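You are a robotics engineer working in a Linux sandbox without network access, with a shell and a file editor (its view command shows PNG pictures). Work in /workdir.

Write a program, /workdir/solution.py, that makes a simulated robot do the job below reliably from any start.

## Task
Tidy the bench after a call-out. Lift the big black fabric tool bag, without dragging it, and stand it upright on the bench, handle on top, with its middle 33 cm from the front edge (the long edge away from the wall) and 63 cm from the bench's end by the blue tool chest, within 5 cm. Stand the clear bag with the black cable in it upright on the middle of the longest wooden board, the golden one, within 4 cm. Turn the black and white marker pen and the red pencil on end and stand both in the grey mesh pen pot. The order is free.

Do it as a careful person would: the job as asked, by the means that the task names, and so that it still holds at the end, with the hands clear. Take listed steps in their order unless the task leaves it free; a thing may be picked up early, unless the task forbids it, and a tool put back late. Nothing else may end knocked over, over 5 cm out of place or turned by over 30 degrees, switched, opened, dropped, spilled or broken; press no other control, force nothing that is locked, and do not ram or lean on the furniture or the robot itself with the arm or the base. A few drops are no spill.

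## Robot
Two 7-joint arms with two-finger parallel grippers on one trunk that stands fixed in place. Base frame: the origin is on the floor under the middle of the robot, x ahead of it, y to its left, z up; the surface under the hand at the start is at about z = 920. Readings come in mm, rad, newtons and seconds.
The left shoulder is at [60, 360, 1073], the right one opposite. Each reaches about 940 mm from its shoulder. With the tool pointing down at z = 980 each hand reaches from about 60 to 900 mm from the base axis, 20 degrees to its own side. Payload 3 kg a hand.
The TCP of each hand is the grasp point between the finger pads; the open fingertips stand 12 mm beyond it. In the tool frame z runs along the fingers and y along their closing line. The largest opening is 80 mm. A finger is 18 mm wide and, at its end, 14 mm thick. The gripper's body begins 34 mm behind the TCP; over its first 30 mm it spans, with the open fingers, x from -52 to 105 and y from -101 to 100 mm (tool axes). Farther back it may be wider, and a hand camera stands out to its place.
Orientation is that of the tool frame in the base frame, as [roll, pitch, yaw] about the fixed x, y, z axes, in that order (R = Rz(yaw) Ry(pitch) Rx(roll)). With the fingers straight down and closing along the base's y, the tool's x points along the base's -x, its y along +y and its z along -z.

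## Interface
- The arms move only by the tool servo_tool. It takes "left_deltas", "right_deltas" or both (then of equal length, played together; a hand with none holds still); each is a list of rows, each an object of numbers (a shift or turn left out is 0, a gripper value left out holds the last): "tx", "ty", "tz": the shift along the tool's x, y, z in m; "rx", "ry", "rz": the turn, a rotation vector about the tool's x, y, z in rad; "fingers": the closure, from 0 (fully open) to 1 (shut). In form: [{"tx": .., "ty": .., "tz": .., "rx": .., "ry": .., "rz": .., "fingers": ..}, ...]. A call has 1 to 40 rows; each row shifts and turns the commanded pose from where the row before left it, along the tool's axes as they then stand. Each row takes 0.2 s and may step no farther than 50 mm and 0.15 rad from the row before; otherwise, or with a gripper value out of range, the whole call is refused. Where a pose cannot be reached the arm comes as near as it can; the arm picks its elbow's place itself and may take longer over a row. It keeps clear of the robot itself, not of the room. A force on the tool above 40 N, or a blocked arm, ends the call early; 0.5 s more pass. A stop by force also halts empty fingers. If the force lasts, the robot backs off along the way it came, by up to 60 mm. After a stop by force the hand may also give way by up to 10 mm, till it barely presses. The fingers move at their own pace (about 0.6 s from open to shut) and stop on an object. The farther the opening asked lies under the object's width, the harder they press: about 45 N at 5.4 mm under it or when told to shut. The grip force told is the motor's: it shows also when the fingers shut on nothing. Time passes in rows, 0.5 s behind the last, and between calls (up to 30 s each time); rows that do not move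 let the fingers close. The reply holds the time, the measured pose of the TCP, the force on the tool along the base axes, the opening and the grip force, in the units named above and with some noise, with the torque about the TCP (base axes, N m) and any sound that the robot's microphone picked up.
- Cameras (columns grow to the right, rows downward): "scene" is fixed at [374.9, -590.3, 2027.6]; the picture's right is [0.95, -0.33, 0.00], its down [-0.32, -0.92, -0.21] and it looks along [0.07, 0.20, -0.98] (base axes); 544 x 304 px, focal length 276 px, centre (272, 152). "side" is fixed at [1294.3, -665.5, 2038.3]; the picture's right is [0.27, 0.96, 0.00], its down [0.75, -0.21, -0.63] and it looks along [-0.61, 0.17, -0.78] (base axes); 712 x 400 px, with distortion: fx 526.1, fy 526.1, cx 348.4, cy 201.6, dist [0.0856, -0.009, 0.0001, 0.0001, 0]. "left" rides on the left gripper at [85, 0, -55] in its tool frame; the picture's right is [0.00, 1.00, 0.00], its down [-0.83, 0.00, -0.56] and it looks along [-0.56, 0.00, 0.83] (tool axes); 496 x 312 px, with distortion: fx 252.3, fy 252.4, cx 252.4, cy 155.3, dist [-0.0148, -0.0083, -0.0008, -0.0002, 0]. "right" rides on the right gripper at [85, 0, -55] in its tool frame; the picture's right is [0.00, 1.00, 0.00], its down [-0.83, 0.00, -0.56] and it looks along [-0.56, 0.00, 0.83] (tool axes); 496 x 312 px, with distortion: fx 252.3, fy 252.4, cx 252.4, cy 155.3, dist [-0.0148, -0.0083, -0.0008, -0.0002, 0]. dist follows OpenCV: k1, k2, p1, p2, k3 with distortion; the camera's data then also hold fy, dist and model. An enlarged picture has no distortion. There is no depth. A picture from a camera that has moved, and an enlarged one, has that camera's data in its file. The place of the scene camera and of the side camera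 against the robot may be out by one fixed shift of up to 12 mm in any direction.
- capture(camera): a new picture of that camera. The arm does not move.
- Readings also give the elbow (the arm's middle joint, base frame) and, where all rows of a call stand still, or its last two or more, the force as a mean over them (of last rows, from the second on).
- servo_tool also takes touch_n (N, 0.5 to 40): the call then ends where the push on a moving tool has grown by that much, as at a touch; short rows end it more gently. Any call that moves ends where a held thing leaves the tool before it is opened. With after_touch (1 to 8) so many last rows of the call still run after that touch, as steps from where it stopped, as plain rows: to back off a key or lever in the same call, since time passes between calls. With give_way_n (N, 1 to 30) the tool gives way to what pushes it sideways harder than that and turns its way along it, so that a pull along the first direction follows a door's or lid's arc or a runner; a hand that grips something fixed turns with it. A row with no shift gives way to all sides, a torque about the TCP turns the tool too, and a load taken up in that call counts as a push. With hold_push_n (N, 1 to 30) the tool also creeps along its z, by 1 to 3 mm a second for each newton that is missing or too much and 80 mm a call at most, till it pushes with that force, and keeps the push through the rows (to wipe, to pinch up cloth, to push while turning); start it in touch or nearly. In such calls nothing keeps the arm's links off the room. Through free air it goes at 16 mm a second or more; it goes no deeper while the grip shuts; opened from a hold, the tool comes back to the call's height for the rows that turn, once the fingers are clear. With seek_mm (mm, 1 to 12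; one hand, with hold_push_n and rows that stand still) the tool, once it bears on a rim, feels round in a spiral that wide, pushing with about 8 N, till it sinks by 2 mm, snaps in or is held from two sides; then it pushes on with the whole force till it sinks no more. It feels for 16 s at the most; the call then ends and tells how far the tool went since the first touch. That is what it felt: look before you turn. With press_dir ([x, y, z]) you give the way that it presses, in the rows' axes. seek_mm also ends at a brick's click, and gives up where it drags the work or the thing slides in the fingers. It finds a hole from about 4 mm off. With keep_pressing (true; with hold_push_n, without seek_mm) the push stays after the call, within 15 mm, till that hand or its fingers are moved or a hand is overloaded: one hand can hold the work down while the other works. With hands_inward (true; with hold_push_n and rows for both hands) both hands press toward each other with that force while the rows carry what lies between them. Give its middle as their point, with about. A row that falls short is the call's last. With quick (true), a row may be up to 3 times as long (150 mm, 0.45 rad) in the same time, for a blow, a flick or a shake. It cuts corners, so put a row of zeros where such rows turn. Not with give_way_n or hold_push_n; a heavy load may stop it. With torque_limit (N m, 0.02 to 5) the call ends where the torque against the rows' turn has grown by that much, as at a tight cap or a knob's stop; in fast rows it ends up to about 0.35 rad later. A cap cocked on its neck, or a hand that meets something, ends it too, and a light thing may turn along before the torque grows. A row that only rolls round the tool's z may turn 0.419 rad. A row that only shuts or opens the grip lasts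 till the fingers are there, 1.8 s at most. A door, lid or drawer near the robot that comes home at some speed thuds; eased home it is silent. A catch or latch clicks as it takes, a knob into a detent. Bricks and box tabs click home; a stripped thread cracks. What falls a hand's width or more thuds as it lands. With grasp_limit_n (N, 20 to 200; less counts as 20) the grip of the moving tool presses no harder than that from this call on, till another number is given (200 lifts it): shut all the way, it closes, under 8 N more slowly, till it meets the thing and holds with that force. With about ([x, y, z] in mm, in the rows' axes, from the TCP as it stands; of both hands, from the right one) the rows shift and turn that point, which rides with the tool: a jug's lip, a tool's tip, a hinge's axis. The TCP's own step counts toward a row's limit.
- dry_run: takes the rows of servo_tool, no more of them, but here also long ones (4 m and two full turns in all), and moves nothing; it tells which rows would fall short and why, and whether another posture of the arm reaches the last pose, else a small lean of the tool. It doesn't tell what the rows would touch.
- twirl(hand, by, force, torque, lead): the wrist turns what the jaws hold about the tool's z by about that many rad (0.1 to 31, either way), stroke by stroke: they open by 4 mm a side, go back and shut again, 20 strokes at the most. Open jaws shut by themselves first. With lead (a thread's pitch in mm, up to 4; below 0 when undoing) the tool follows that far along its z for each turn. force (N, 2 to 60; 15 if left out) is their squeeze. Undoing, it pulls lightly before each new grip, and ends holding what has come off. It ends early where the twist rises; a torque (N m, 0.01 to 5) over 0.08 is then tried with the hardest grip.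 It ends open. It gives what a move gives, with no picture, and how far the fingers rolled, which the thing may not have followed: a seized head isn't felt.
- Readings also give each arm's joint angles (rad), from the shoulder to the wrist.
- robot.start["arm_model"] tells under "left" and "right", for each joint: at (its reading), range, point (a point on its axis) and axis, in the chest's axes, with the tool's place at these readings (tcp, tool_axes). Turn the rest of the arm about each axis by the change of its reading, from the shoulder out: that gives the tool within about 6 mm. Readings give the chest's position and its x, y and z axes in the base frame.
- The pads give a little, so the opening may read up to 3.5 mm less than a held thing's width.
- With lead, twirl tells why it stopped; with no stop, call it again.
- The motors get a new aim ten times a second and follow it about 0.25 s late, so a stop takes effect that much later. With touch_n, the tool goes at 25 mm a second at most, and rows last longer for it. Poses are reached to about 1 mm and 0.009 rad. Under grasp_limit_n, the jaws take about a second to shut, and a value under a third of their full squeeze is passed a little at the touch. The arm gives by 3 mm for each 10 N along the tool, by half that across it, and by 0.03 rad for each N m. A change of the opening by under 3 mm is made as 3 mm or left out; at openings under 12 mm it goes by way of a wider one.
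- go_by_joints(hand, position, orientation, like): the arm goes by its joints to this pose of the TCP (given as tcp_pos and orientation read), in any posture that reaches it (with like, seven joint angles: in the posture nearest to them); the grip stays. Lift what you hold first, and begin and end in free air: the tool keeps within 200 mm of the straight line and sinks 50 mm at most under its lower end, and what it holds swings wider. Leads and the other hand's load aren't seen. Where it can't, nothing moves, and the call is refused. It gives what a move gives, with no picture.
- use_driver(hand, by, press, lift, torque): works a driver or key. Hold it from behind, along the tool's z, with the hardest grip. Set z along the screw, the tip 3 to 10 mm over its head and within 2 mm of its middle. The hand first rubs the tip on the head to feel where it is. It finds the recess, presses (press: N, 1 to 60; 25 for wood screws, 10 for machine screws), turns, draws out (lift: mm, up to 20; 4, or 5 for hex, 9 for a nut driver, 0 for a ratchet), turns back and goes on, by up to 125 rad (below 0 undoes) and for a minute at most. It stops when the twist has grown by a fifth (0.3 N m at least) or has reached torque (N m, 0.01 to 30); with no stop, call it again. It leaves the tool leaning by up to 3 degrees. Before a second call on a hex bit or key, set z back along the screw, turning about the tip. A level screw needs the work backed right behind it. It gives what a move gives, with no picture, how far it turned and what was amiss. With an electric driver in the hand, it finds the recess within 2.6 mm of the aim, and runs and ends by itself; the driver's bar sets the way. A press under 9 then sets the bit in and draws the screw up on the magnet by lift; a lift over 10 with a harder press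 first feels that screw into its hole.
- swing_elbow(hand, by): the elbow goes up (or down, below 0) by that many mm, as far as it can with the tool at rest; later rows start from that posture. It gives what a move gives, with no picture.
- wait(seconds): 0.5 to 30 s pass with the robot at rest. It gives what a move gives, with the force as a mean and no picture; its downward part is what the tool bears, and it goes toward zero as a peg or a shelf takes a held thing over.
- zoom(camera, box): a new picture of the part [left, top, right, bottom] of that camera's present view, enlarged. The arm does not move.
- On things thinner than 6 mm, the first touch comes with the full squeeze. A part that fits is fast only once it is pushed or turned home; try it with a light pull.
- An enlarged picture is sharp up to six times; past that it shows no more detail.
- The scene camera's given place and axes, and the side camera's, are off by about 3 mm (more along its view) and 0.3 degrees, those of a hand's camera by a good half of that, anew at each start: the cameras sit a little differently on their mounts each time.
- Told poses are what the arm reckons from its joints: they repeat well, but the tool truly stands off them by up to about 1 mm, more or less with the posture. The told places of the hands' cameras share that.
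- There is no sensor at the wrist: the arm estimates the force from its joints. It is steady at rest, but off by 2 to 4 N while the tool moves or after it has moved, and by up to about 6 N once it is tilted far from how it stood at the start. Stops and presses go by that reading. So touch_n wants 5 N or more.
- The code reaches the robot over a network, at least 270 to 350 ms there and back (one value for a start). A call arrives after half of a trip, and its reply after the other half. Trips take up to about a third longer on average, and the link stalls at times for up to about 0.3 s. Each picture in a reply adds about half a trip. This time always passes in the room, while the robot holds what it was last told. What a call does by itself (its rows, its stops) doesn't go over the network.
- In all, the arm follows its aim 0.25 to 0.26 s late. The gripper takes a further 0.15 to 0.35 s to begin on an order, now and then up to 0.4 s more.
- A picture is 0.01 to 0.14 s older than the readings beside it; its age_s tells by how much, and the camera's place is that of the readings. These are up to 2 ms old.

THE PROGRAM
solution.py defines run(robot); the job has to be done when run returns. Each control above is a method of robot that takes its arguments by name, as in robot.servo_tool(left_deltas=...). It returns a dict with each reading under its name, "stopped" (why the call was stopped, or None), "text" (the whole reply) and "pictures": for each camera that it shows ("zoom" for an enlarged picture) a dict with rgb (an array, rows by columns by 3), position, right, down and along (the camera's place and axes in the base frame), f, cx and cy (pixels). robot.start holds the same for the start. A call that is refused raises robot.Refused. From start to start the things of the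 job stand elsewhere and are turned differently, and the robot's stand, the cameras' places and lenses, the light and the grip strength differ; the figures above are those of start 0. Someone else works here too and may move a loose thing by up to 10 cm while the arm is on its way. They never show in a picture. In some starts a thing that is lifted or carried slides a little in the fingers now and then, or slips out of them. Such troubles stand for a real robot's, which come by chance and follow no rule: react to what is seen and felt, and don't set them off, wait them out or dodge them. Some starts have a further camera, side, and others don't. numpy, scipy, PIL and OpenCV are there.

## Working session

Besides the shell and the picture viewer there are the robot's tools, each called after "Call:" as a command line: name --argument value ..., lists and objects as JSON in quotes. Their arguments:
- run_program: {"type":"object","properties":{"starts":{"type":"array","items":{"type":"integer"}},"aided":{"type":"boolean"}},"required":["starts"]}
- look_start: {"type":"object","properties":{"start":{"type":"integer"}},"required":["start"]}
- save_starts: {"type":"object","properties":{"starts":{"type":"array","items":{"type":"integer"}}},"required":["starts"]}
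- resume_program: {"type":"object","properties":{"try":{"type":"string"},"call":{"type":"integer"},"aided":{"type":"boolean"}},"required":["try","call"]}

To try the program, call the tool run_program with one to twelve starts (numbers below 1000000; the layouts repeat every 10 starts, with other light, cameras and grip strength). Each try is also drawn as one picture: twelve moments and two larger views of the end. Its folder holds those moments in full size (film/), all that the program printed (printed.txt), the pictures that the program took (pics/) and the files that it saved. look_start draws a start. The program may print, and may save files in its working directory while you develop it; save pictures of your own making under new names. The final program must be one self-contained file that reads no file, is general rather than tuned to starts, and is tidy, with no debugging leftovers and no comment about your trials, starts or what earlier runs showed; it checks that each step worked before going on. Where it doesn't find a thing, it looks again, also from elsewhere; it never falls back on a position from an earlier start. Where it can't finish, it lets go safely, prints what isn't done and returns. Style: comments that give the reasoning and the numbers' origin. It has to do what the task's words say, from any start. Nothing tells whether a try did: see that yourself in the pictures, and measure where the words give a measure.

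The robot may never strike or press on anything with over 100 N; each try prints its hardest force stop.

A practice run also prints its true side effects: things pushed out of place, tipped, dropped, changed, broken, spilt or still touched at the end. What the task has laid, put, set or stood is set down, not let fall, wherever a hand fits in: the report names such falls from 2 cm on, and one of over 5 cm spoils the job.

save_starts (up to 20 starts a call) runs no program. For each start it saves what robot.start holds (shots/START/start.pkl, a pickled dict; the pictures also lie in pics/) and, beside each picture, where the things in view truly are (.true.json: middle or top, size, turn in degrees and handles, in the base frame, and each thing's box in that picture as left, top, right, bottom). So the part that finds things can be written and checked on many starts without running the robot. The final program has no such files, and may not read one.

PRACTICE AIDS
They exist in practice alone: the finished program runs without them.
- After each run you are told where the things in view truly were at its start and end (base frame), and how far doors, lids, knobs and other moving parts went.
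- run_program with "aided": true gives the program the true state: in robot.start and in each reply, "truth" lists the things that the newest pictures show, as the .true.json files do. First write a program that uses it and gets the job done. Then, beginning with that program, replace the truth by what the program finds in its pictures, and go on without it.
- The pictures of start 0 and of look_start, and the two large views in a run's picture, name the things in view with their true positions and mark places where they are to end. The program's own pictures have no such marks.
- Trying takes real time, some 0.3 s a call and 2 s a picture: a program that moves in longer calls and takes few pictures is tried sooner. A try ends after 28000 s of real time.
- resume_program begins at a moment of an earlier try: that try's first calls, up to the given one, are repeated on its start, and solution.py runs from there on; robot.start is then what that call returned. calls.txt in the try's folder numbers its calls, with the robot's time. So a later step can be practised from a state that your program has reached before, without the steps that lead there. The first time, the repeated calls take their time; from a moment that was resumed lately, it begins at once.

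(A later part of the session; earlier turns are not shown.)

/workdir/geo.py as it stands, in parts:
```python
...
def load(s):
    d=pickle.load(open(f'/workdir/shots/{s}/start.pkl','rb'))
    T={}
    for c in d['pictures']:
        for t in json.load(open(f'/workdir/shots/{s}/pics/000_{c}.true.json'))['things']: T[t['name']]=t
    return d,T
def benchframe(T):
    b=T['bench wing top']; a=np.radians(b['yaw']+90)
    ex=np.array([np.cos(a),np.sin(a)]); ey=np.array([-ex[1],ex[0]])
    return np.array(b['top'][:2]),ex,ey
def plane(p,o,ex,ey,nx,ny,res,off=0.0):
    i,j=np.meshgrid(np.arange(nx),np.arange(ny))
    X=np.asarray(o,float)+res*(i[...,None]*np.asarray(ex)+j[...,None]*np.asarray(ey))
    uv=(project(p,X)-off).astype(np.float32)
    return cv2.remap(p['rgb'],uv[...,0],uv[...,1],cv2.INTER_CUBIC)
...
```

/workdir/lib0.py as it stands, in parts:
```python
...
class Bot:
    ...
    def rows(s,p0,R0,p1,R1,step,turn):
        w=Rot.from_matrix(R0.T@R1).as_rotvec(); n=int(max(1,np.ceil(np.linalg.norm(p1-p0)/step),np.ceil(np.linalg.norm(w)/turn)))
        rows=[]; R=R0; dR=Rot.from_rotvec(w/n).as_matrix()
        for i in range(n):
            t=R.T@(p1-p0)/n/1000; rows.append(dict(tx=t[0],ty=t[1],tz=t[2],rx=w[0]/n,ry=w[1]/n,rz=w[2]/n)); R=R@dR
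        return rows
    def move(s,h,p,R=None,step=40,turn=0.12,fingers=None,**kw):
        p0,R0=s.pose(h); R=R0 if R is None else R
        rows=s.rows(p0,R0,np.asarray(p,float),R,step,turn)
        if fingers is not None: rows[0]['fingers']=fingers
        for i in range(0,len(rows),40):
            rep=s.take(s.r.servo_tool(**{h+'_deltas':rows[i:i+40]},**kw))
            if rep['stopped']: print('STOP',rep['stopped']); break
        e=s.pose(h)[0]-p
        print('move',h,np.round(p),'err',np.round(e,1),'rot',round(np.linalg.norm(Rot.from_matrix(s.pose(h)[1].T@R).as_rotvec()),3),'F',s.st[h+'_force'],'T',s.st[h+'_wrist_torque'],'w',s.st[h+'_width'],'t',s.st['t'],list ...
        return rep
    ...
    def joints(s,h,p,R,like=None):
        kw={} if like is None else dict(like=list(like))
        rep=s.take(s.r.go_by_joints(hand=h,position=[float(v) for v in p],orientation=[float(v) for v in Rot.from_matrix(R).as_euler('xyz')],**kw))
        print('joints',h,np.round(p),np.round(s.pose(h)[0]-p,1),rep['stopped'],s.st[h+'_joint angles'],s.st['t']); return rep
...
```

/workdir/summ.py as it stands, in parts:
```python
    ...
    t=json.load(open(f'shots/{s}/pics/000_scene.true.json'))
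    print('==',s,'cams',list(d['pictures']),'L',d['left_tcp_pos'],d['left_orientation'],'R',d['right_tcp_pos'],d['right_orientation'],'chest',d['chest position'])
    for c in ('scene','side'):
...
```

View /workdir/v/a.png

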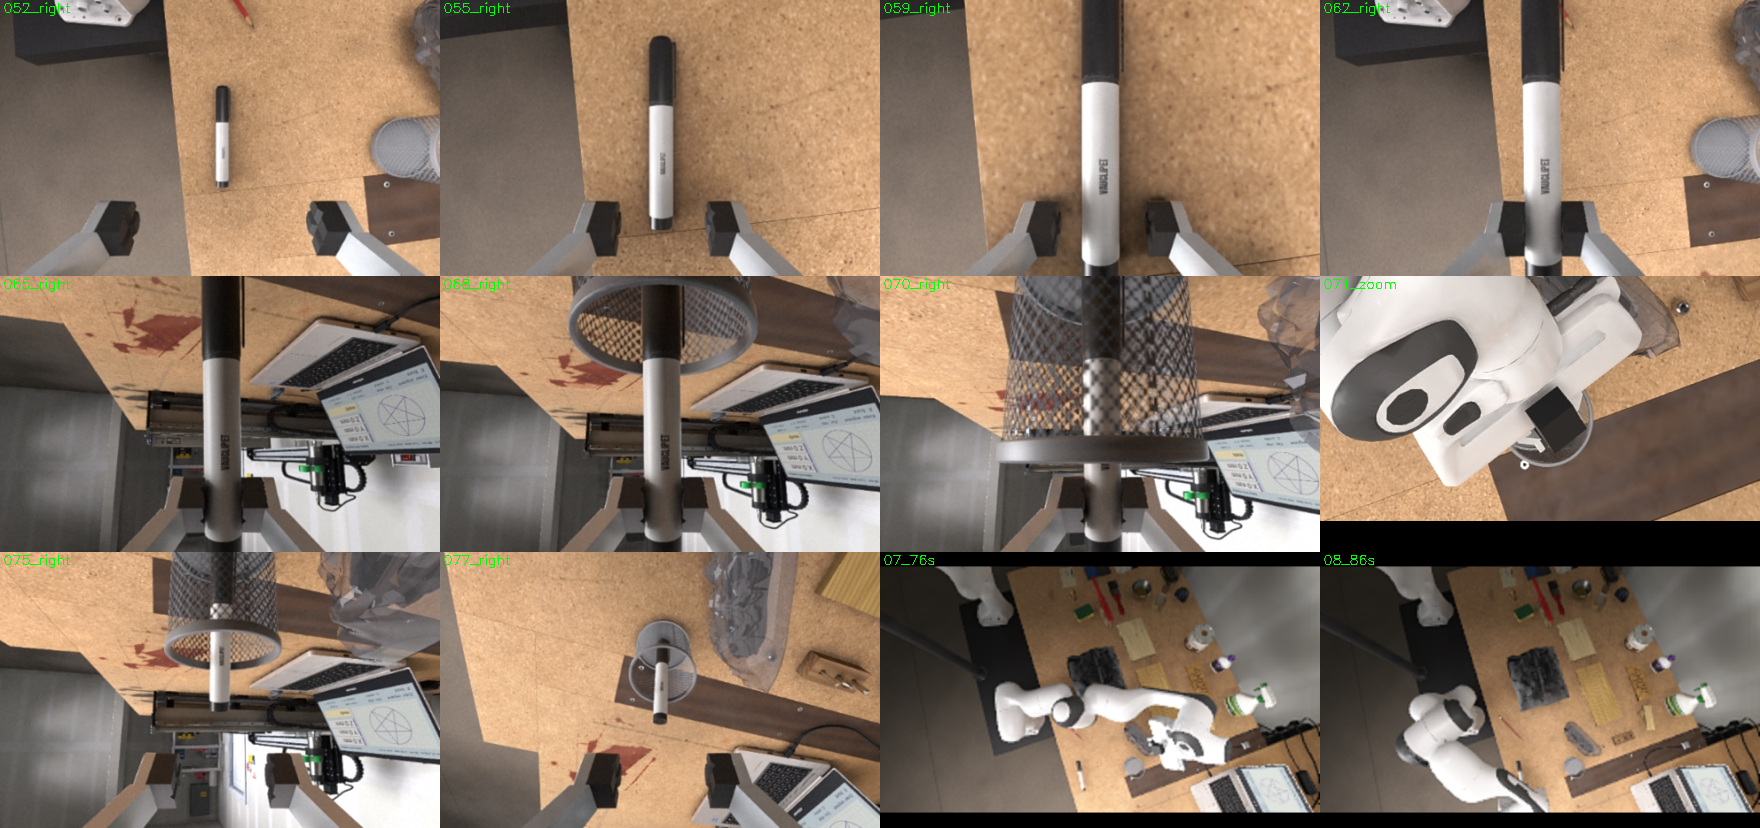

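```bash
cd /workdir
cat > t5.py <<'E'
from geo import *
def back(p,u,v,z):
    r=p['along']+p['right']*(u-p['cx'])/p['f']+p['down']*(v-p['cy'])/p['f']; return p['position']+r*(z-p['position'][2])/r[2]
k=544/900
for s,u,v in ((5,500,67),(4,663,152),(9,617,158),(2,698,366)):
    d,T=load(s); print(back(d['pictures']['scene'],u*k,v*k,745))
E
python3 t5.py
mkdir -p src; cat > src/10_geometry.py <<'E'
UP = np.array([0.0, 0.0, 1.0])


def unit(v):
    v = np.asarray(v, float)
    return v / np.linalg.norm(v, axis=-1, keepdims=True)


def heading(yaw):
    """The level unit vector that points along yaw."""
    return np.stack([np.cos(yaw), np.sin(yaw), np.zeros_like(yaw, float)], -1)


def bearing(v):
    return float(np.arctan2(v[1], v[0]))


def wrap(angle, period=2 * np.pi):
    return (angle + period / 2) % period - period / 2


def level(v):
    """The part of v that lies in the bench's plane."""
    return np.asarray(v, float) * [1.0, 1.0, 0.0]


def gap(a, b):
    """The distance of two points as seen from above."""
    return float(np.linalg.norm(level(a) - level(b)))


def pose(position, z, x):
    """The 4 x 4 frame at position with this z axis, and an x axis as near to x as can be."""
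    z = unit(z)
    x = unit(x - z * np.dot(z, x))
    frame = np.eye(4)
    frame[:3] = np.column_stack([x, np.cross(z, x), z, position])
    return frame


def upright(position, yaw):
    return pose(position, UP, heading(yaw))


def shifted(frame, by):
    frame = frame.copy()
    frame[..., :3, 3] += by
    return frame


def turned(frame, axis, angle, about):
    """The frame, turned about the line that runs along axis through the point about."""
    move = np.eye(4)
    move[:3, :3] = Rotation.from_rotvec(unit(axis) * angle).as_matrix()
    move[:3, 3] = about - move[:3, :3] @ about
    return move @ frame


def carried(frame, points):
    """Points given in frames (..., 4, 4), in the base frame: (..., number of points, 3)."""
    return np.asarray(points, float) @ np.swapaxes(frame[..., :3, :3], -1, -2) + frame[..., None, :3, 3]


def turn_between(a, b):
    """The rotation vector, in a's own axes, that takes frames a to frames b."""
    change = np.swapaxes(a[..., :3, :3], -1, -2) @ b[..., :3, :3]
    return Rotation.from_matrix(change.reshape(-1, 3, 3)).as_rotvec().reshape(change.shape[:-1])


def between(a, b, step, turn):
    """Evenly spaced frames from a (left out) to b, at most step mm and turn rad apart."""
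    spin, shift = turn_between(a, b), b[..., :3, 3] - a[..., :3, 3]
    count = int(np.ceil(max(np.linalg.norm(shift, axis=-1).max() / step,
                            np.linalg.norm(spin, axis=-1).max() / turn, 1e-6)))
    frames = []
    for share in np.arange(1, count + 1) / count:
        frame = shifted(a, shift * share)
        part = Rotation.from_rotvec(spin.reshape(-1, 3) * share).as_matrix()
        frame[..., :3, :3] = a[..., :3, :3] @ part.reshape(a[..., :3, :3].shape)
        frames.append(frame)
    return frames


@dataclass
class Block:
    """Room that something takes up: a prism that stands on the bench, with rounded corners."""
    middle: np.ndarray
    yaw: float
    half: tuple
    top: float
    rounding: float = 0.0

    def distance(self, points):
        offset = points - self.middle
        along = np.abs(offset @ heading(self.yaw)) - self.half[0]
        across = np.abs(offset @ heading(self.yaw + np.pi / 2)) - self.half[1]
        aside = (np.hypot(np.maximum(along, 0), np.maximum(across, 0))
                 + np.minimum(np.maximum(along, across), 0) - self.rounding)
        above = points[..., 2] - self.top
        return np.hypot(np.maximum(aside, 0), np.maximum(above, 0)) + np.minimum(np.maximum(aside, above), 0)


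def clearance(centres, radii, blocks):
    """The least room between balls (..., number, 3) and the blocks."""
    room = np.full(centres.shape[:-2], np.inf)
    for block in blocks:
        room = np.minimum(room, (block.distance(centres) - radii).min(-1))
    return room
E
cat > src/20_arm.py <<'E'
def hand_balls(opening):
    """Balls (x, y, z, radius; tool frame) that cover the hand, as measured in its pictures."""
    balls = [(0, y, z, 22) for y in range(-81, 82, 27) for z in (-54, -78, -100)]   # palm
    balls += [(-36, 0, -62, 27), (93, 0, -66, 23), (55, 0, -85, 14)]               # box, camera, stalk
    balls += [(0, y, -128, 28) for y in (-65, 65)] + [(0, 0, z, 48) for z in (-140, -190, -245)]
    balls += [(0, side * (opening / 2 + 15), -22, 13) for side in (-1, 1)]          # fingers
    balls += [(0, side * (opening / 2 + 7), 2, 11) for side in (-1, 1)]
    return np.array(balls, float)


class Arm:
    """One arm's kinematics from robot.start["arm_model"]; every method takes many postures at once."""

    LINK_RADII = np.array([70, 70, 68, 68, 68, 65, 62, 55, 55], float)
    LEAST_BEND = 0.62      # the arm is stretched straight at an elbow reading of 0.47 rad

    def __init__(self, model, chest):
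        self.at = np.array(model["at"])
        self.low, self.high = np.array(model["range"]).T
        self.low[3] = self.LEAST_BEND - 0.05
        self.points = carried(chest, model["point"])
        self.axes = unit(model["axis"]) @ chest[:3, :3].T
        x, _, z = np.array(model["tool_axes"]) @ chest[:3, :3].T
        self.tool = pose(carried(chest, [model["tcp"]])[0], z, x)
        self.shoulder = self.points[0]
        self.skews = np.cross(np.eye(3), self.axes[:, None, :])
        # Seeds for the inverse: the start posture with the shoulder, upper arm and wrist turned about.
        random = np.random.default_rng(0)
        self.seeds = self.at + random.uniform(-1, 1, (8, 7)) * [1.0, 0.3, 1.3, 0.3, 1.3, 0.5, 0.0]
        self.seeds[:, 6] = (self.low[6] + self.high[6]) / 2 + np.resize([-1.7, 1.7], 8)

    def forward(self, q):
        """The joints' points and axes, and the tool's frame."""
        spin, shift = np.tile(np.eye(3), (len(q), 1, 1)), np.zeros((len(q), 3))
        points, axes = np.empty((2, len(q), 7, 3))
        for joint, skew in enumerate(self.skews):
            points[:, joint] = spin @ self.points[joint] + shift
            axes[:, joint] = spin @ self.axes[joint]
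            angle = (q[:, joint] - self.at[joint])[:, None, None]
            spin = spin @ (np.eye(3) + np.sin(angle) * skew + (1 - np.cos(angle)) * (skew @ skew))
            shift = points[:, joint] - spin @ self.points[joint]
        tool = np.tile(np.eye(4), (len(q), 1, 1))
        tool[:, :3] = spin @ self.tool[:3]
        tool[:, :3, 3] += shift
        return points, axes, tool

    def solve(self, q, goals, rounds, centring=0.0):
        """Damped least squares from q towards the goal frames: the postures, and which got there."""
        scale = 300.0       # mm of shift that weigh as much as one rad of turn
        for done in range(rounds + 1):
            points, axes, tool = self.forward(q)
            spin = (tool[:, :3, :3] @ turn_between(tool, goals)[..., None])[..., 0]
            error = np.hstack([(goals - tool)[:, :3, 3] / scale, spin])
            if done == rounds:
                return q, np.linalg.norm(error, axis=1) < 0.006
            jacobian = np.concatenate([np.cross(axes, tool[:, None, :3, 3] - points) / scale, axes], 2)
            off_centre = (2 * q - self.low - self.high) / (self.high - self.low)
            drift = -centring * off_centre ** 3 * (done < rounds - 4)
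            missing = error - np.einsum("nji,nj->ni", jacobian, drift)
            square = np.swapaxes(jacobian, 1, 2) @ jacobian + 1e-3 * np.eye(6)
            step = drift + (jacobian @ np.linalg.solve(square, missing[..., None]))[..., 0]
            step /= np.maximum(np.abs(step).max(1, keepdims=True) / 0.5, 1)
            q = np.clip(q + step, self.low, self.high)

    def slack(self, q):
        """How far the joint that is nearest to its stop can still turn."""
        return np.minimum(q - self.low, self.high - q).min(-1)

    def links(self, q):
        """The centres of balls (LINK_RADII) that cover the arm from shoulder to wrist, and the tool's frame."""
        points, axes, tool = self.forward(q)
        shoulder, upper, elbow, wrist = (points[:, joint] for joint in (1, 2, 3, 4))
        forearm = wrist - elbow
        centres = [shoulder, (shoulder + upper) / 2, elbow + 40 * axes[:, 3], elbow - 40 * axes[:, 3],
                   elbow + forearm * 0.35, elbow + forearm * 0.7, wrist,
                   wrist + 65 * axes[:, 5], wrist - 65 * axes[:, 5]]
        return np.stack(centres, 1), tool
E
cat > src/00_head.py <<'E'
from dataclasses import dataclass
from itertools import product

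import cv2
import numpy as np
from scipy.spatial.transform import Rotation
E
cat > t6.py <<'E'
import pickle,time
exec(open('src/00_head.py').read()+open('src/10_geometry.py').read()+open('src/20_arm.py').read())
d=pickle.load(open('shots/0/start.pkl','rb'))
chest=np.eye(4); chest[:3,:3]=np.array(d['chest axes']).T; chest[:3,3]=d['chest position']
A={h:Arm(d['arm_model'][h],chest) for h in ('left','right')}
for q,p in (([-0.438, -0.75, 0.656, 1.95, 0.262, 1.74, 1.194],[379,-164,1313]),([-0.651, 0.028, -0.248, 1.644, 0.3, 1.592, -1.962],[448,-747,1223]),([-1.054, 0.021, -0.213, 1.852, 0.241, 1.834, 0.4],[244,-769,1136])):
    print(A['right'].forward(np.array([q]))[2][0,:3,3]-p)
print(A['left'].forward(np.array([[-0.607, -0.654, 0.038, 1.801, 0.023, 1.993, -0.567]]))[2][0,:3,3])
a=A['right']
for z in (1130,1230):
  for phi in (0,15,25,35,45,55):
    f=np.radians(phi); rs=np.arange(600,960,5.)
    G=np.array([pose([60+r,-360,z],heading(0.)*np.sin(f)-UP*np.cos(f),-heading(0.)) for r in rs])
    t=time.time(); q,ok=a.solve(np.tile(a.seeds,(len(G),1)),np.repeat(G,8,0),30,0.2); dt=time.time()-t
    ok&=a.slack(q)>0.05
    ok=ok.reshape(-1,8); print(z,phi,rs[ok.any(1)].max(),ok[:10].mean(),round(dt,2),len(q))
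E
python3 t6.py
```

```text
[-136.37025773   -2.40827961  745.        ]
[-157.04050978    6.02384343  745.        ]
[-173.91829927    3.07894351  745.        ]
[-149.15534976    7.65874844  745.        ]
[ 0.14979139  0.47650768 -0.55403033]
[ 0.04377431 -0.0770945  -0.09083046]
[ 0.28457485  0.00188355 -0.16043114]
[ 299.61773016  500.8874796  1399.99390291]
1130 0 750.0 0.875 0.12 576
1130 15 815.0 0.875 0.12 576
1130 25 850.0 0.75 0.12 576
1130 35 885.0 0.75 0.12 576
1130 45 910.0 0.8125 0.12 576
1130 55 925.0 0.9875 0.13 576
1230 0 705.0 0.875 0.12 576
1230 15 770.0 0.875 0.12 576
1230 25 815.0 0.75 0.12 576
1230 35 850.0 0.75 0.12 576
1230 45 880.0 0.75 0.12 576
1230 55 905.0 0.75 0.12 576
```

```bash
cd /workdir; cat > src/05_measures.py <<'E'
HANDS = ("left", "right")
BENCH_Z = 920.0
POLE = np.array([-152.0, 0.0, 0.0])       # the camera pole between the arms, 50 mm thick
CAMERA_IN_TOOL = np.array([85.0, 0.0, -55.0])
CAMERA_SLANT = np.arctan2(0.56, 0.83)     # a hand's camera looks this far off the tool's z, towards -x
FULL_OPENING = 80.0
PAD_REACH, PAD_HALF_WIDTH = 12.0, 9.0     # a pad's far corners, from the TCP

# The task's figures.
BAG_FROM_FRONT, BAG_FROM_END = 330.0, 630.0

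# The things' sizes, measured in pictures. A thing's frame lies under its middle, with x along it.
BAG_HALF = (135.0, 128.0)
BAG_BODY_HEIGHT, BAG_HEIGHT = 215.0, 245.0
HANDLE = np.array([0.0, 56.0, 238.0])     # the middle of the handle's bar, which runs along x
HANDLE_THICKNESS = 11.0
BAG_PIVOT = np.array([0.0, -100.0, 0.0])  # on the bottom edge that is farthest from the handle
BAG_HANG = np.radians(18)                 # the handle is off the middle, so the bag hangs this aslant
BAG_WEIGHT = 25.0
POUCH_HALF, POUCH_HEIGHT = (52.0, 42.0), 200.0
POUCH_PINCH_HEIGHT = 179.0                # it is a wedge, 65 mm thick here and 76 mm thick 18 mm lower
BOARD_HALF, BOARD_HEIGHT = (150.0, 70.0), 18.0
POT_RADIUS, POT_HEIGHT, POT_FLOOR = 40.0, 98.0, 5.0
PENS = {"marker": (135.0, 9.0), "pencil": (172.0, 4.0)}     # length, radius
E
cat > src/30_motion.py <<'E'
class Trouble(Exception):
    """A step did not go as planned; the message says what was seen or felt."""


@dataclass
class Plan:
    hand: str
    frames: np.ndarray      # the tool's key frames, in their order
    first: np.ndarray       # the postures at the first and the last of them
    last: np.ndarray
    merit: float            # 1 with ample room and joint travel, less for all that is tight or costly
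    detail: object = None


class Body:
    """Plans and makes the arms' moves, and takes the pictures."""

    def __init__(self, robot):
        self.robot = robot
        self.readings = robot.start
        x, _, z = np.array(robot.start["chest axes"])
        chest = pose(robot.start["chest position"], z, x)
        self.arms = {hand: Arm(robot.start["arm_model"][hand], chest) for hand in HANDS}
        self.load = {hand: np.empty((0, 4)) for hand in HANDS}     # balls round what a hand holds

    def frame(self, hand):
        frame = np.eye(4)
        frame[:3, :3] = Rotation.from_euler("xyz", self.readings[f"{hand}_orientation"]).as_matrix()
        frame[:3, 3] = self.readings[f"{hand}_tcp_pos"]
        return frame

    def posture(self, hand):
        return np.array(self.readings[f"{hand}_joint angles"], float)

    def opening(self, hand):
        return self.readings[f"{hand}_width"]

    def force(self, hand):
        return np.array(self.readings[f"{hand}_force"], float)

    # ---- planning

    def room(self, hand, q, blocks, balls):
        """The least room (mm) that the arm and these balls on its tool have at the postures q."""
        arm = self.arms[hand]
        links, tool = arm.links(q)
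        on_tool = carried(tool, balls[:, :3])
        centres = np.concatenate([links[:, 2:], on_tool], 1)
        radii = np.concatenate([Arm.LINK_RADII[2:], balls[:, 3]])
        # The links keep a hand's width above the bench, for the low clutter that is not modelled.
        room = np.minimum(clearance(centres, radii, blocks),
                          (links[:, 2:, 2] - Arm.LINK_RADII[2:]).min(1) - BENCH_Z - 60)
        columns = [Block(level(each.shoulder), 0.0, (0, 0), each.shoulder[2] + 40, 85) for each in self.arms.values()]
        room = np.minimum(room, clearance(centres, radii, columns + [Block(POLE, 0.0, (0, 0), 3000, 30)]))
        own = np.linalg.norm(on_tool[:, :, None] - links[:, None, :4], axis=-1)
        room = np.minimum(room, (own - balls[:, 3, None] - Arm.LINK_RADII[:4]).min((1, 2)))
        other = HANDS[1 - HANDS.index(hand)]
        other_links, other_tool = self.arms[other].links(self.posture(other)[None])
        # Two big balls are enough for the idle hand.
        idle = np.vstack([other_links[0], carried(other_tool[0], [(0, 0, -60), (0, 0, -200)])])
        idle_radii = np.append(Arm.LINK_RADII, [125, 80])
        apart = np.linalg.norm(centres[:, :, None] - idle, axis=-1) - radii[:, None] - idle_radii
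        return np.minimum(room, apart.min((1, 2)) - 20)

    def plans(self, hand, options, blocks, opening, good=0.75):
        """Plans, best first, for options of (cost, key frames, detail).

        Each option is tried from several postures and followed the way the servo would, with the least
        joint motion. Cheap options come first, and the search ends once a plan has the merit good.
        """
        if not options:
            return []
        arm, balls = self.arms[hand], hand_balls(opening)
        options = sorted(options, key=lambda option: option[0])
        keys = np.array([option[1] for option in options], float)
        usable = np.linalg.norm(keys[..., :3, 3] - arm.shoulder, axis=-1).max(1) < 945
        usable &= clearance(carried(keys, balls[:, :3]), balls[:, 3], blocks).min(1) > 3
        usable = np.flatnonzero(usable)
        seeds = np.vstack([self.posture(hand), arm.seeds])
        found = []
        for begin in range(0, len(usable), 48):
            index = np.repeat(usable[begin:begin + 48], len(seeds))
            if found and found[0].merit > min(good, 0.9 - options[index[0]][0]):
                break
            q, alive = arm.solve(np.resize(seeds, (len(index), 7)), keys[index, 0], 30, centring=0.2)
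            path = [keys[usable[begin:begin + 48], 0]]
            for key in np.swapaxes(keys[usable[begin:begin + 48], 1:], 0, 1):
                path += between(path[-1], key, 45, 0.25)
            first, ease, which = q.copy(), np.ones(len(q)), np.arange(len(q))
            for frames in path:
                which, q = which[alive], q[alive]
                if not len(which):
                    break
                before = q
                q, alive = arm.solve(q, frames[which // len(seeds)], 3)
                room, slack = self.room(hand, q, blocks, balls), arm.slack(q)
                alive &= (room > 3) & (slack > 0.04) & (np.abs(q - before).max(1) < 0.6)
                ease[which] = np.minimum(ease[which], np.minimum(room / 25, slack / 0.3))
            for at, last in zip(which[alive[:len(which)]], q[alive[:len(which)]]):
                cost, frames, detail = options[index[at]]
                effort = 0.015 * np.linalg.norm(first[at] - self.posture(hand))
                found.append(Plan(hand, np.array(frames), first[at], last, ease[at] - cost - effort, detail))
            found.sort(key=lambda plan: -plan.merit)
        return found

    def route(self, hand, start, goal, blocks):
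        """Postures from start to goal, joined by straight lines in joint space, or None."""
        arm = self.arms[hand]
        balls = np.vstack([hand_balls(FULL_OPENING), self.load[hand]])
        # Away from its ends a way keeps 45 mm of room; near them it needs only the room that they have.
        ends = self.room(hand, np.array([start, goal]), blocks, balls) - 2

        def clear(stops):
            q = np.vstack([np.linspace(a, b, int(np.abs(b - a).max() / 0.05) + 2) for a, b in zip(stops, stops[1:])])
            needed = np.minimum(ends[0] + 40 * np.abs(q - start).max(1) ** 2,
                                ends[1] + 40 * np.abs(q - goal).max(1) ** 2)
            return np.all(self.room(hand, q, blocks, balls) >= np.minimum(needed, 45))

        if clear([start, goal]):
            return [goal]
        for rise in (80, 160, 260):
            raised = shifted(arm.forward(np.array([start, goal]))[2], rise * UP)
            high = arm.solve(np.array([start, goal]), raised, 12)[0]
            for stops in ([high[0], goal], [high[1], goal], [high[0], high[1], goal]):
                if clear([start] + stops):
                    return stops
        random = np.random.default_rng(0)
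        vias = np.clip((start + goal) / 2 + random.normal(0, 0.6, (300, 7)), arm.low + 0.1, arm.high - 0.1)
        vias = vias[self.room(hand, vias, blocks, balls) > 80]
        for via in sorted(vias, key=lambda q: np.linalg.norm(q - start) + np.linalg.norm(q - goal))[:60]:
            if clear([start, via, goal]):
                return [via, goal]
        return None

    # ---- moving

    def call(self, control, **arguments):
        """Runs a control that moves, keeps its readings and returns why it stopped early, if it did."""
        try:
            self.readings = getattr(self.robot, control)(**arguments)
        except self.robot.Refused as refusal:
            raise Trouble(f"{control} was refused: {refusal}") from None
        return self.readings["stopped"]

    def travel(self, hand, goal, blocks):
        """Goes to a posture through free air."""
        stops = self.route(hand, self.posture(hand), goal, blocks)
        if stops is None:
            raise Trouble(f"the {hand} arm has no clear way")
        for stop in stops:
            # Short legs keep the robot's own way close to the line that was checked.
            legs = int(np.abs(stop - self.posture(hand)).max() / 1.3) + 1
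            for q in np.linspace(self.posture(hand), stop, legs + 1)[1:]:
                frame = self.arms[hand].forward(q[None])[2][0]
                stopped = self.call("go_by_joints", hand=hand, position=frame[:3, 3].tolist(), like=q.tolist(),
                                    orientation=Rotation.from_matrix(frame[:3, :3]).as_euler("xyz").tolist())
                if stopped:
                    raise Trouble(stopped)

    def begin(self, plans, blocks):
        """Goes to the start of the best of these plans that there is a way to, and returns that plan."""
        for plan in plans[:12]:
            if self.route(plan.hand, self.posture(plan.hand), plan.first, blocks) is not None:
                self.travel(plan.hand, plan.first, blocks)
                return plan
        raise Trouble("no clear way to begin on")

    def feel(self, hand, frames, step=25.0, turn=0.1, **options):
        """Moves along straight lines through the frames, in rows of step mm; returns why it stopped early."""
        path = [self.frame(hand)]
        for frame in frames:
            path += between(path[-1], frame, step, turn)
        rows = []
        for a, b in zip(path, path[1:]):
            shift = a[:3, :3].T @ (b - a)[:3, 3] / 1000
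            rows.append(dict(zip(("tx", "ty", "tz", "rx", "ry", "rz"), [*shift.tolist(), *turn_between(a, b).tolist()])))
        for begin in range(0, len(rows), 40):
            stopped = self.call("servo_tool", **{f"{hand}_deltas": rows[begin:begin + 40]}, **options)
            if stopped:
                return stopped
        return None

    def glide(self, hand, frames, step=25.0, turn=0.1, **options):
        """Like feel, for a move that has to get to its end."""
        stopped = self.feel(hand, frames, step, turn, **options)
        if stopped:
            raise Trouble(stopped)
        missed = np.linalg.norm((self.frame(hand) - frames[-1])[:3, 3])
        if missed > 12 or np.linalg.norm(turn_between(self.frame(hand), frames[-1])) > 0.1:
            raise Trouble(f"the {hand} arm fell short by {missed:.0f} mm")

    def grip(self, hand, opening, **options):
        """Drives the fingers to this opening, or on to what is between them; returns the opening then."""
        closure = float(np.clip(1 - opening / FULL_OPENING, 0, 1))
        self.call("servo_tool", **{f"{hand}_deltas": [{"fingers": closure}]}, **options)
        return self.opening(hand)

    def weigh(self, hand):
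        """The weight that the hand bears (N), read at rest."""
        self.call("wait", seconds=0.6)
        return -self.force(hand)[2]
E
cat > src/60_plans.py <<'E'
@dataclass
class Place:
    """Where a thing is: the point under its middle, and the way that its x axis points."""
    foot: np.ndarray
    yaw: float = 0.0
    score: float = 1.0

    @property
    def frame(self):
        return upright(self.foot, self.yaw)


@dataclass
class Bench:
    corner: np.ndarray      # where the front edge meets the end by the tool chest
    inward: np.ndarray      # from the front edge towards the wall
    along: np.ndarray       # from that end along the bench

    def point(self, from_front, from_end):
        return self.corner + from_front * self.inward + from_end * self.along

    def depth(self, points):
        return (points - self.corner) @ self.inward


class Layout:
    """What is known of the bench and the things on it."""

    def __init__(self):
        self.bench = None
        self.places = {}        # bag, pouch, board, pot, and the pens that lie on the bench
        self.potted = {}        # the pens that stand in the pot: (foot, top)

    def blocks(self, without=(), floor=-20.0):
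        """The room that is taken. The bench counts as floor mm high: more to keep over unknown clutter."""
        blocks = [Block(np.zeros(3), 0.0, (5000, 5000), BENCH_Z + floor)]
        if self.bench:
            # Bottles and tins stand along the wall, the tallest 280 mm high.
            blocks.append(Block(self.bench.point(1750, 0), bearing(self.bench.inward), (1000, 3000), BENCH_Z + 290))
        for name, place in self.places.items():
            if name not in without:
                blocks += self.blocks_of(name, place)
        return blocks

    def blocks_of(self, name, place):
        foot, yaw, z = place.foot, place.yaw, place.foot[2]
        if name == "bag":
            # It narrows towards the top.
            return [Block(foot, yaw, BAG_HALF, z + 130), Block(foot, yaw, (125, 105), z + BAG_BODY_HEIGHT),
                    Block(foot, yaw, (90, 65), z + BAG_HEIGHT)]
        if name == "pouch":
            return [Block(foot, yaw, POUCH_HALF, z + POUCH_HEIGHT)]
        if name == "board":
            return [Block(foot, yaw, BOARD_HALF, z + BOARD_HEIGHT)]
        if name == "pot":
            blocks = [Block(foot, 0.0, (0, 0), z + POT_HEIGHT, POT_RADIUS)]
            for low, top in self.potted.values():
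                blocks += [Block(point, 0.0, (0, 0), point[2] + 3, 10) for point in np.linspace(low, top, 8)[5:]]
            return blocks
        length, radius = PENS[name]
        return [Block(foot, yaw, (length / 2, radius), z + 2 * radius)]


def box_points(half, heights):
    """Points at most 30 mm apart all over a footprint, at each of these heights."""
    xs, ys = (np.linspace(-size, size, int(size / 15) + 2) for size in half)
    return np.array(list(product(xs, ys, heights)))


def swept_room(frames, points, blocks):
    """The least room that points of a carried thing have while its frame goes through these frames."""
    path = [frames[0]]
    for frame in frames[1:]:
        path += between(path[-1], frame, 20, 0.15)
    return float(clearance(carried(np.array(path), points), 0.0, blocks).min())


def best_of_hands(body, options, blocks, opening):
    return sorted((plan for hand in HANDS for plan in body.plans(hand, options(hand), blocks, opening)),
                  key=lambda plan: -plan.merit)


BAG_CLEARANCE = 32.0        # the lowest edge is carried this high: over the boards, and no higher
BAG_OPENING = 42.0          # room for the handle, with the inner finger clear of the zip


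def bag_path(place, goal, grasp, detour):
    """The tool's key frames for taking the bag from its place to the goal, given the grasp in the bag's frame.

    Lifted straight up, the bag would swing under its handle and scrape its far edge over the bench.
    So it is first tipped on that edge till it hangs true, and is set down the same way.
    """
    tipping = [turned(np.eye(4), [1, 0, 0], BAG_HANG * share, BAG_PIVOT) for share in (0, 0.5, 1)]
    hanging = shifted(tipping[-1], BAG_CLEARANCE * UP)
    midway = upright((place.foot + goal.foot) / 2 + detour, (place.yaw + goal.yaw) / 2)
    bag = ([place.frame @ tip for tip in tipping] + [frame @ hanging for frame in (place.frame, midway, goal.frame)]
           + [goal.frame @ tip for tip in tipping[::-1]])
    tool = [frame @ grasp for frame in bag]
    hover = shifted(tool[0], -110 * tool[0][:3, 2])
    away = shifted(tool[-1], -70 * tool[-1][:3, 2])
    return [hover] + tool + [away], bag


def bag_plans(body, layout):
    place, bench = layout.places["bag"], layout.bench
    others = layout.blocks(without=["bag"], floor=-100)
    tall = [block for block in others if block.top > BENCH_Z + BAG_CLEARANCE]
    flat = [block for name in ("board", *PENS) if name in layout.places
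            for block in layout.blocks_of(name, layout.places[name])]
    outline = np.vstack([box_points(BAG_HALF, [0]), box_points((125, 105), [130])])
    begins_with = min(swept_room([place.frame], outline, tall), 25)
    square = place.yaw + wrap(bearing(bench.inward) - place.yaw, np.pi / 2)
    carries = []
    # The bag is set square to the bench, for the pale board lies 30 mm behind it there.
    # It may stand a little forward of the goal, and be turned by quarters, where that is needed.
    for quarters, forward, swerve in product((0, 1, -1, 2, -2), (5, 20), (0, 70)):
        goal = Place(bench.point(BAG_FROM_FRONT - forward, BAG_FROM_END), square + quarters * np.pi / 2)
        detour = -swerve * bench.inward
        room = swept_room(bag_path(place, goal, np.eye(4), detour)[1], outline, tall)
        footing = float(clearance(carried(goal.frame, box_points(BAG_HALF, [0])), 15.0, flat))
        if room > min(begins_with - 3, 8) and footing > -10:
            cost = 0.15 * abs(quarters) + forward / 150 + swerve / 700 + max(begins_with - room, 0) / 40
            carries.append((cost, goal, detour))
    options = []
    # The bar is six-sided and leans outward; a hand that leans with it bears on two flats.
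    for roll, pitch, side in product((18, 6, -6), (0, 15, -15, 30, -30), (1, -1)):
        grasp = pose(HANDLE - 1.0 * UP, -UP, np.array([side, 0.0, 0.0]))
        grasp = turned(turned(grasp, [0, 1, 0], np.radians(pitch), HANDLE), [1, 0, 0], -np.radians(roll), HANDLE)
        for cost, goal, detour in carries:
            options.append((cost + (18 - roll) / 120 + abs(pitch) / 200,
                            bag_path(place, goal, grasp, detour)[0], (goal, grasp, detour)))
    blocks = layout.blocks(without=["bag"], floor=150)
    return best_of_hands(body, lambda hand: options, blocks, BAG_OPENING)


POUCH_CLEARANCE = 30.0      # above the bench, and so 12 mm above the board


def pouch_path(place, goal, grasp, detour):
    """The tool's key frames for taking the pouch from its place to the goal, given the grasp in its frame."""
    height = BENCH_Z + POUCH_CLEARANCE + detour[2]
    midway = upright((place.foot + goal.foot) / 2 + detour, (place.yaw + goal.yaw) / 2)
    pouch = [place.frame] + [shifted(frame, (height - frame[2, 3]) * UP)
                             for frame in (place.frame, midway, goal.frame)] + [goal.frame]
    tool = [frame @ grasp for frame in pouch]
    # The last look is taken from above, along the pouch's width.
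    out = heading(place.yaw) * np.sign(grasp[0, 0])
    hover = pose(place.foot + (POUCH_HEIGHT + 85) * UP + 45 * out, -UP - 0.2 * out, out)
    near = shifted(tool[0], -35 / abs(grasp[2, 2]) * tool[0][:3, 2])
    away = shifted(tool[-1], -90 * tool[-1][:3, 2])
    return [hover, near] + tool + [away], pouch


def pouch_grasp(lean, side):
    """A grasp across the pouch's thickness; with lean > 0 the hand leans over to its camera's side.

    On a wedge only the pads' lowest points bear, and the pouch can swing about them: so they
    are put right above its middle.
    """
    pinch = POUCH_PINCH_HEIGHT * UP
    grasp = pose(pinch + PAD_REACH * UP - [side * np.sign(lean) * PAD_HALF_WIDTH, 0, 0], -UP, np.array([side, 0.0, 0.0]))
    return turned(grasp, [0, side, 0], lean, pinch)


def pouch_plans(body, layout):
    place, board = layout.places["pouch"], layout.places["board"]
    tall = [block for block in layout.blocks(without=["pouch", "board"]) if block.top > BENCH_Z + POUCH_CLEARANCE]
    outline = box_points(POUCH_HALF, [0, 120])
    begins_with = min(swept_room([place.frame], outline, tall), 30)
    aside = np.cross(UP, unit(level(board.foot - place.foot) + 1e-6))
    detours = [(0.0, np.zeros(3)), (0.08, 70 * aside), (0.08, -70 * aside), (0.15, 140 * aside), (0.15, -140 * aside),
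               (0.35, (POT_HEIGHT - 5) * UP)]

    def options(hand):
        found = []
        homeward = unit(level(body.arms[hand].shoulder - board.foot))
        for short, turn in product((0, 15), np.radians(np.arange(-160, 161, 20))):
            goal = Place(board.foot + BOARD_HEIGHT * UP + short * homeward, place.yaw + turn)
            for way_cost, detour in detours:
                midway = (place.foot + goal.foot) / 2 + detour
                room = swept_room(pouch_path(place, goal, pouch_grasp(0.0, 1), detour)[1], outline, tall)
                if room > min(begins_with - 3, 20) and layout.bench.depth(midway) > 70:
                    break
            else:
                continue
            for lean, side in product((0, 15, 25, 35, 42, -15, -25), (1, -1)):
                grasp = pouch_grasp(np.radians(lean), side)
                cost = way_cost + short / 100 + abs(turn) / 30 + (lean / 70) ** 2 + 0.05 * (lean < 0)
                found.append((cost, pouch_path(place, goal, grasp, detour)[0], (goal, grasp, detour)))
        return found

    return best_of_hands(body, options, layout.blocks(without=["pouch"], floor=120), FULL_OPENING)


PEN_OPENING = {"marker": 44.0, "pencil": 34.0}
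PEN_OVERHANG = {"marker": 21.0, "pencil": 28.0}     # beyond the pads; the fingers then stay above the pot's rim
PEN_LEAN = np.radians(10)                           # a pen is stood leaning away from the hand


def pen_grasp(name, slant, roll):
    """A grasp near the pen's -x end, in the frame of the lying pen, with the pads' corners 1 mm off the bench.

    The hand leans over that end by slant, so that it comes to the pot from above once the pen is on end.
    """
    length, radius = PENS[name]
    axis = np.array([PEN_OVERHANG[name] - length / 2, 0.0, radius])
    grasp = pose(axis, np.array([np.sin(slant), 0, -np.cos(slant)]), np.array([1.0, 0, 0]))
    # A rolled hand has one finger lower than the other.
    dip = (PEN_OPENING[name] / 2 + 14) * abs(np.sin(roll))
    rise = PAD_REACH * np.cos(slant) + PAD_HALF_WIDTH * np.sin(slant) + (1.0 + dip - radius) / np.cos(roll)
    return turned(shifted(grasp, rise * UP), [1, 0, 0], roll, axis)


def pen_pick_path(place, grasp):
    tool = place.frame @ grasp
    return [shifted(tool, 150 * UP), tool, shifted(tool, 150 * UP)]


def pen_stand_path(name, pot, grasp, yaw, spot):
    """The tool's key frames for standing the held pen in the pot with its foot at spot, leaning towards yaw."""
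    length, radius = PENS[name]
    ahead = heading(yaw)
    down = -UP * np.cos(PEN_LEAN) - ahead * np.sin(PEN_LEAN)
    foot = pot.foot + POT_FLOOR * UP + spot
    # The pen is spun about its axis so that the fingers close level, whatever the roll of the grasp was.
    sideways = np.cross(-ahead, down)
    spin = np.arctan2(grasp[2, 1], grasp[1, 1]) if grasp[1, 1] > 0 else np.arctan2(-grasp[2, 1], -grasp[1, 1])
    pen = turned(pose(foot, np.cross(down, unit(sideways)), down), down, -spin, foot)
    tool = pen @ shifted(grasp, [-length / 2, 0, -radius])
    above = shifted(tool, (POT_HEIGHT + 45) * UP)
    look = pose(pot.foot + (POT_HEIGHT + length + 75) * UP - 45 * ahead, -UP, -ahead)
    away = shifted(tool, -60 * tool[:3, 2])
    return [look, above, tool, away, shifted(away, 110 * UP)]


def pen_spot(name, layout, yaw):
    """Where in the pot the pen's foot goes, and the room that the pen has on its way down there."""
    ahead, radius = heading(yaw), PENS[name][1]
    lean = (POT_HEIGHT - POT_FLOOR) * np.tan(PEN_LEAN)
    spots = np.array([(x, y, 0.0) for x, y in product(np.arange(-24, 25, 3.0), repeat=2)])
    # It comes straight down, so it takes up a strip from its foot to where it will pass the rim.
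    strips = spots[:, None] + np.linspace(0, lean, 4)[:, None] * ahead
    room = (POT_RADIUS - 3 - radius - np.linalg.norm(strips, axis=-1)).min(1)
    for other, (low, top) in layout.potted.items():
        shadow = level(np.linspace(low, top, 20) - layout.places["pot"].foot)
        apart = np.linalg.norm(strips[:, :, None] - shadow, axis=-1).min((1, 2))
        room = np.minimum(room, apart - radius - PENS[other][1] + 4)
    return spots[np.argmax(room)], room.max()


def pen_stand_plans(body, layout, name, hand, grasp):
    options = []
    for yaw in np.radians(np.arange(0, 360, 15)):
        spot, room = pen_spot(name, layout, yaw)
        options.append((max(14 - room, 0) / 30, pen_stand_path(name, layout.places["pot"], grasp, yaw, spot), (yaw, spot)))
    # The pot's own block is lowered a little: the fingers are meant to come within 5 mm of its rim.
    pot = layout.blocks_of("pot", layout.places["pot"])
    for block in pot:
        block.top -= 18
    return body.plans(hand, options, layout.blocks(without=[name, "pot"], floor=50) + pot, PEN_OPENING[name])


def pen_plans(body, layout, name):
    """Plans for picking up a pen, each with a grasp that also lets that hand stand it in the pot."""
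    lying = layout.places[name]
    options = []
    for end, slant, roll in product((0, 1), (35, 22), (0, 10, -10) if name == "marker" else (0,)):
        place = Place(lying.foot, lying.yaw + end * np.pi)
        grasp = pen_grasp(name, np.radians(slant), np.radians(roll))
        options.append(((35 - slant) / 70 + abs(roll) / 35, pen_pick_path(place, grasp), (end, grasp)))
    plans = []
    for hand in HANDS:
        stands = {}
        for plan in body.plans(hand, options, layout.blocks(without=[name], floor=-22), PEN_OPENING[name]):
            grasp = plan.detail[1]
            if grasp.tobytes() not in stands:
                if len(stands) >= 2 and any(stands.values()):
                    continue
                stands[grasp.tobytes()] = pen_stand_plans(body, layout, name, hand, grasp)
            merits = [stand.merit - 0.03 * np.linalg.norm(stand.first - plan.last) for stand in stands[grasp.tobytes()]]
            if merits:
                plan.merit -= max(0.9 - max(merits), 0)
                plans.append(plan)
    return sorted(plans, key=lambda plan: -plan.merit)
E
cat > offline.py <<'E'
import pickle,time,glob,sys
from geo import load,benchframe
exec(''.join(open(f).read()+'\n\n' for f in sorted(glob.glob('/workdir/src/*.py'))))
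NAMES={'packed tool bag':'bag','bagged cable':'pouch','oak sign board':'board','pen pot':'pot','marker pen':'marker','pencil':'pencil'}
class Fake:
    class Refused(Exception): pass
    def __init__(s,d): s.start=dict(d)
def true_layout(T):
    L=Layout(); c,ex,ey=benchframe(T)
    L.bench=Bench(np.append(c-485*ex+630*ey,920.),np.append(ex,0),-np.append(ey,0))
    for k,n in NAMES.items(): L.places[n]=Place(np.array(T[k]['centre'][:2]+[920.]),np.radians(T[k]['yaw']))
    return L
def parked(b):
    for h,sg in zip(HANDS,(1,-1)):
        a=b.arms[h]; q,ok=a.solve(b.posture(h)[None],pose([170,sg*640,1400],-UP,-heading(sg*1.0))[None],40,0.2)
        b.readings[h+'_joint angles']=q[0]
E
cat > t7.py <<'E'
from offline import *
for s in range(10):
    d,T=load(s); b=Body(Fake(d)); L=true_layout(T); parked(b)
    t=time.time(); P=bag_plans(b,L); p=P[0]; g,gr,de=p.detail
    print(s,'bag',p.hand,round(p.merit,2),'turn',round(np.degrees(g.yaw-L.places['bag'].yaw)),'z',gr[:3,2].round(2),de,round(time.time()-t,1),end=' | ')
    L.places['bag']=g
    t=time.time(); P=pouch_plans(b,L)
    if P:
        p=P[0]; g,gr,de=p.detail
        print('pouch',p.hand,round(p.merit,2),'turn',round(np.degrees(g.yaw-L.places['pouch'].yaw)),'z',gr[:3,2].round(2),'short',round(gap(g.foot,L.places['board'].foot)),de.round(),round(time.time()-t,1),end=' | ')
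        L.places['pouch']=g
    else: print('NO POUCH',end=' ')
    for n in PENS:
        t=time.time(); P=pen_plans(b,L,n)
        if P: p=P[0]; print(n,p.hand,round(p.merit,2),p.detail[0],p.detail[1][:3,2].round(2),round(time.time()-t,1),end=' | ')
        else: print('NO',n,end=' ')
        del L.places[n]
    print()
E
python3 t7.py
```

```text
0 bag right 0.94 turn 3 z [ 0.   -0.31 -0.95] [0. 0. 0.] 2.0 | pouch right 0.98 turn 0 z [ 0.  0. -1.] short 0 [0. 0. 0.] 1.4 | marker right 0.98 0 [ 0.57  0.   -0.82] 0.4 | pencil right 0.99 1 [ 0.57  0.   -0.82] 0.6 | 
1 bag left 0.94 turn 3 z [ 0.   -0.31 -0.95] [0. 0. 0.] 1.4 | pouch left 0.93 turn 0 z [-0.26  0.   -0.97] short 0 [0. 0. 0.] 3.6 | marker right 0.98 1 [ 0.57  0.   -0.82] 0.8 | pencil right 0.67 0 [ 0.37  0.   -0.93] 0.6 | 
2 bag left 0.94 turn 0 z [ 0.   -0.31 -0.95] [0. 0. 0.] 1.3 | pouch left 0.88 turn 80 z [ 0.26  0.   -0.97] short 0 [0. 0. 0.] 1.3 | marker left 0.96 0 [ 0.57  0.   -0.82] 0.6 | pencil left 0.98 1 [ 0.57  0.   -0.82] 0.7 | 
3 bag left 0.95 turn 1 z [ 0.   -0.31 -0.95] [0. 0. 0.] 1.3 | pouch left 0.85 turn 0 z [-0.42  0.   -0.91] short 0 [0. 0. 0.] 1.4 | marker left 0.96 1 [ 0.57  0.   -0.82] 0.7 | pencil left 0.92 1 [ 0.57  0.   -0.82] 1.0 | 
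4 bag left 0.74 turn -4 z [ 0.    0.1  -0.99] [0. 0. 0.] 1.0 | pouch left 0.84 turn 0 z [ 0.42  0.   -0.91] short 0 [0. 0. 0.] 3.7 | marker left 0.97 1 [ 0.57  0.   -0.82] 0.7 | pencil left 0.78 0 [ 0.37  0.   -0.93] 1.2 | 
5 bag left 0.86 turn 0 z [ 0.26 -0.3  -0.92] [0. 0. 0.] 2.8 | pouch right 0.85 turn 0 z [ 0.42  0.   -0.91] short 0 [0. 0. 0.] 2.6 | marker right 0.98 1 [ 0.57  0.   -0.82] 0.8 | pencil right 0.96 1 [ 0.57  0.   -0.82] 0.6 | 
6 bag left 0.94 turn 4 z [ 0.   -0.31 -0.95] [0. 0. 0.] 3.7 | pouch left 0.8 turn 60 z [ 0.42  0.   -0.91] short 0 [0. 0. 0.] 5.2 | marker left 0.96 0 [ 0.57  0.   -0.82] 1.0 | pencil left 0.97 0 [ 0.57  0.   -0.82] 0.9 | 
7 bag right 0.94 turn -4 z [ 0.   -0.31 -0.95] [0. 0. 0.] 1.9 | pouch right 0.98 turn 0 z [ 0.  0. -1.] short 0 [0. 0. 0.] 1.3 | marker right 0.59 1 [ 0.57  0.   -0.82] 0.6 | pencil right 0.33 0 [ 0.37  0.   -0.93] 0.4 | 
8 bag left 0.74 turn 4 z [ 0.    0.1  -0.99] [0. 0. 0.] 2.6 | pouch right 0.45 turn -20 z [-0.67  0.   -0.74] short 15 [0. 0. 0.] 4.9 | marker left 0.96 1 [ 0.57  0.   -0.82] 0.7 | pencil right 0.75 1 [ 0.37  0.   -0.93] 1.0 | 
9 bag left 0.94 turn 3 z [ 0.   -0.31 -0.95] [0. 0. 0.] 5.4 | pouch right 0.82 turn 40 z [-0.42  0.   -0.91] short 0 [0. 0. 0.] 3.3 | marker left 0.95 1 [ 0.57  0.   -0.82] 1.0 | pencil right 0.97 0 [ 0.57  0.   -0.82] 0.9 | 
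```

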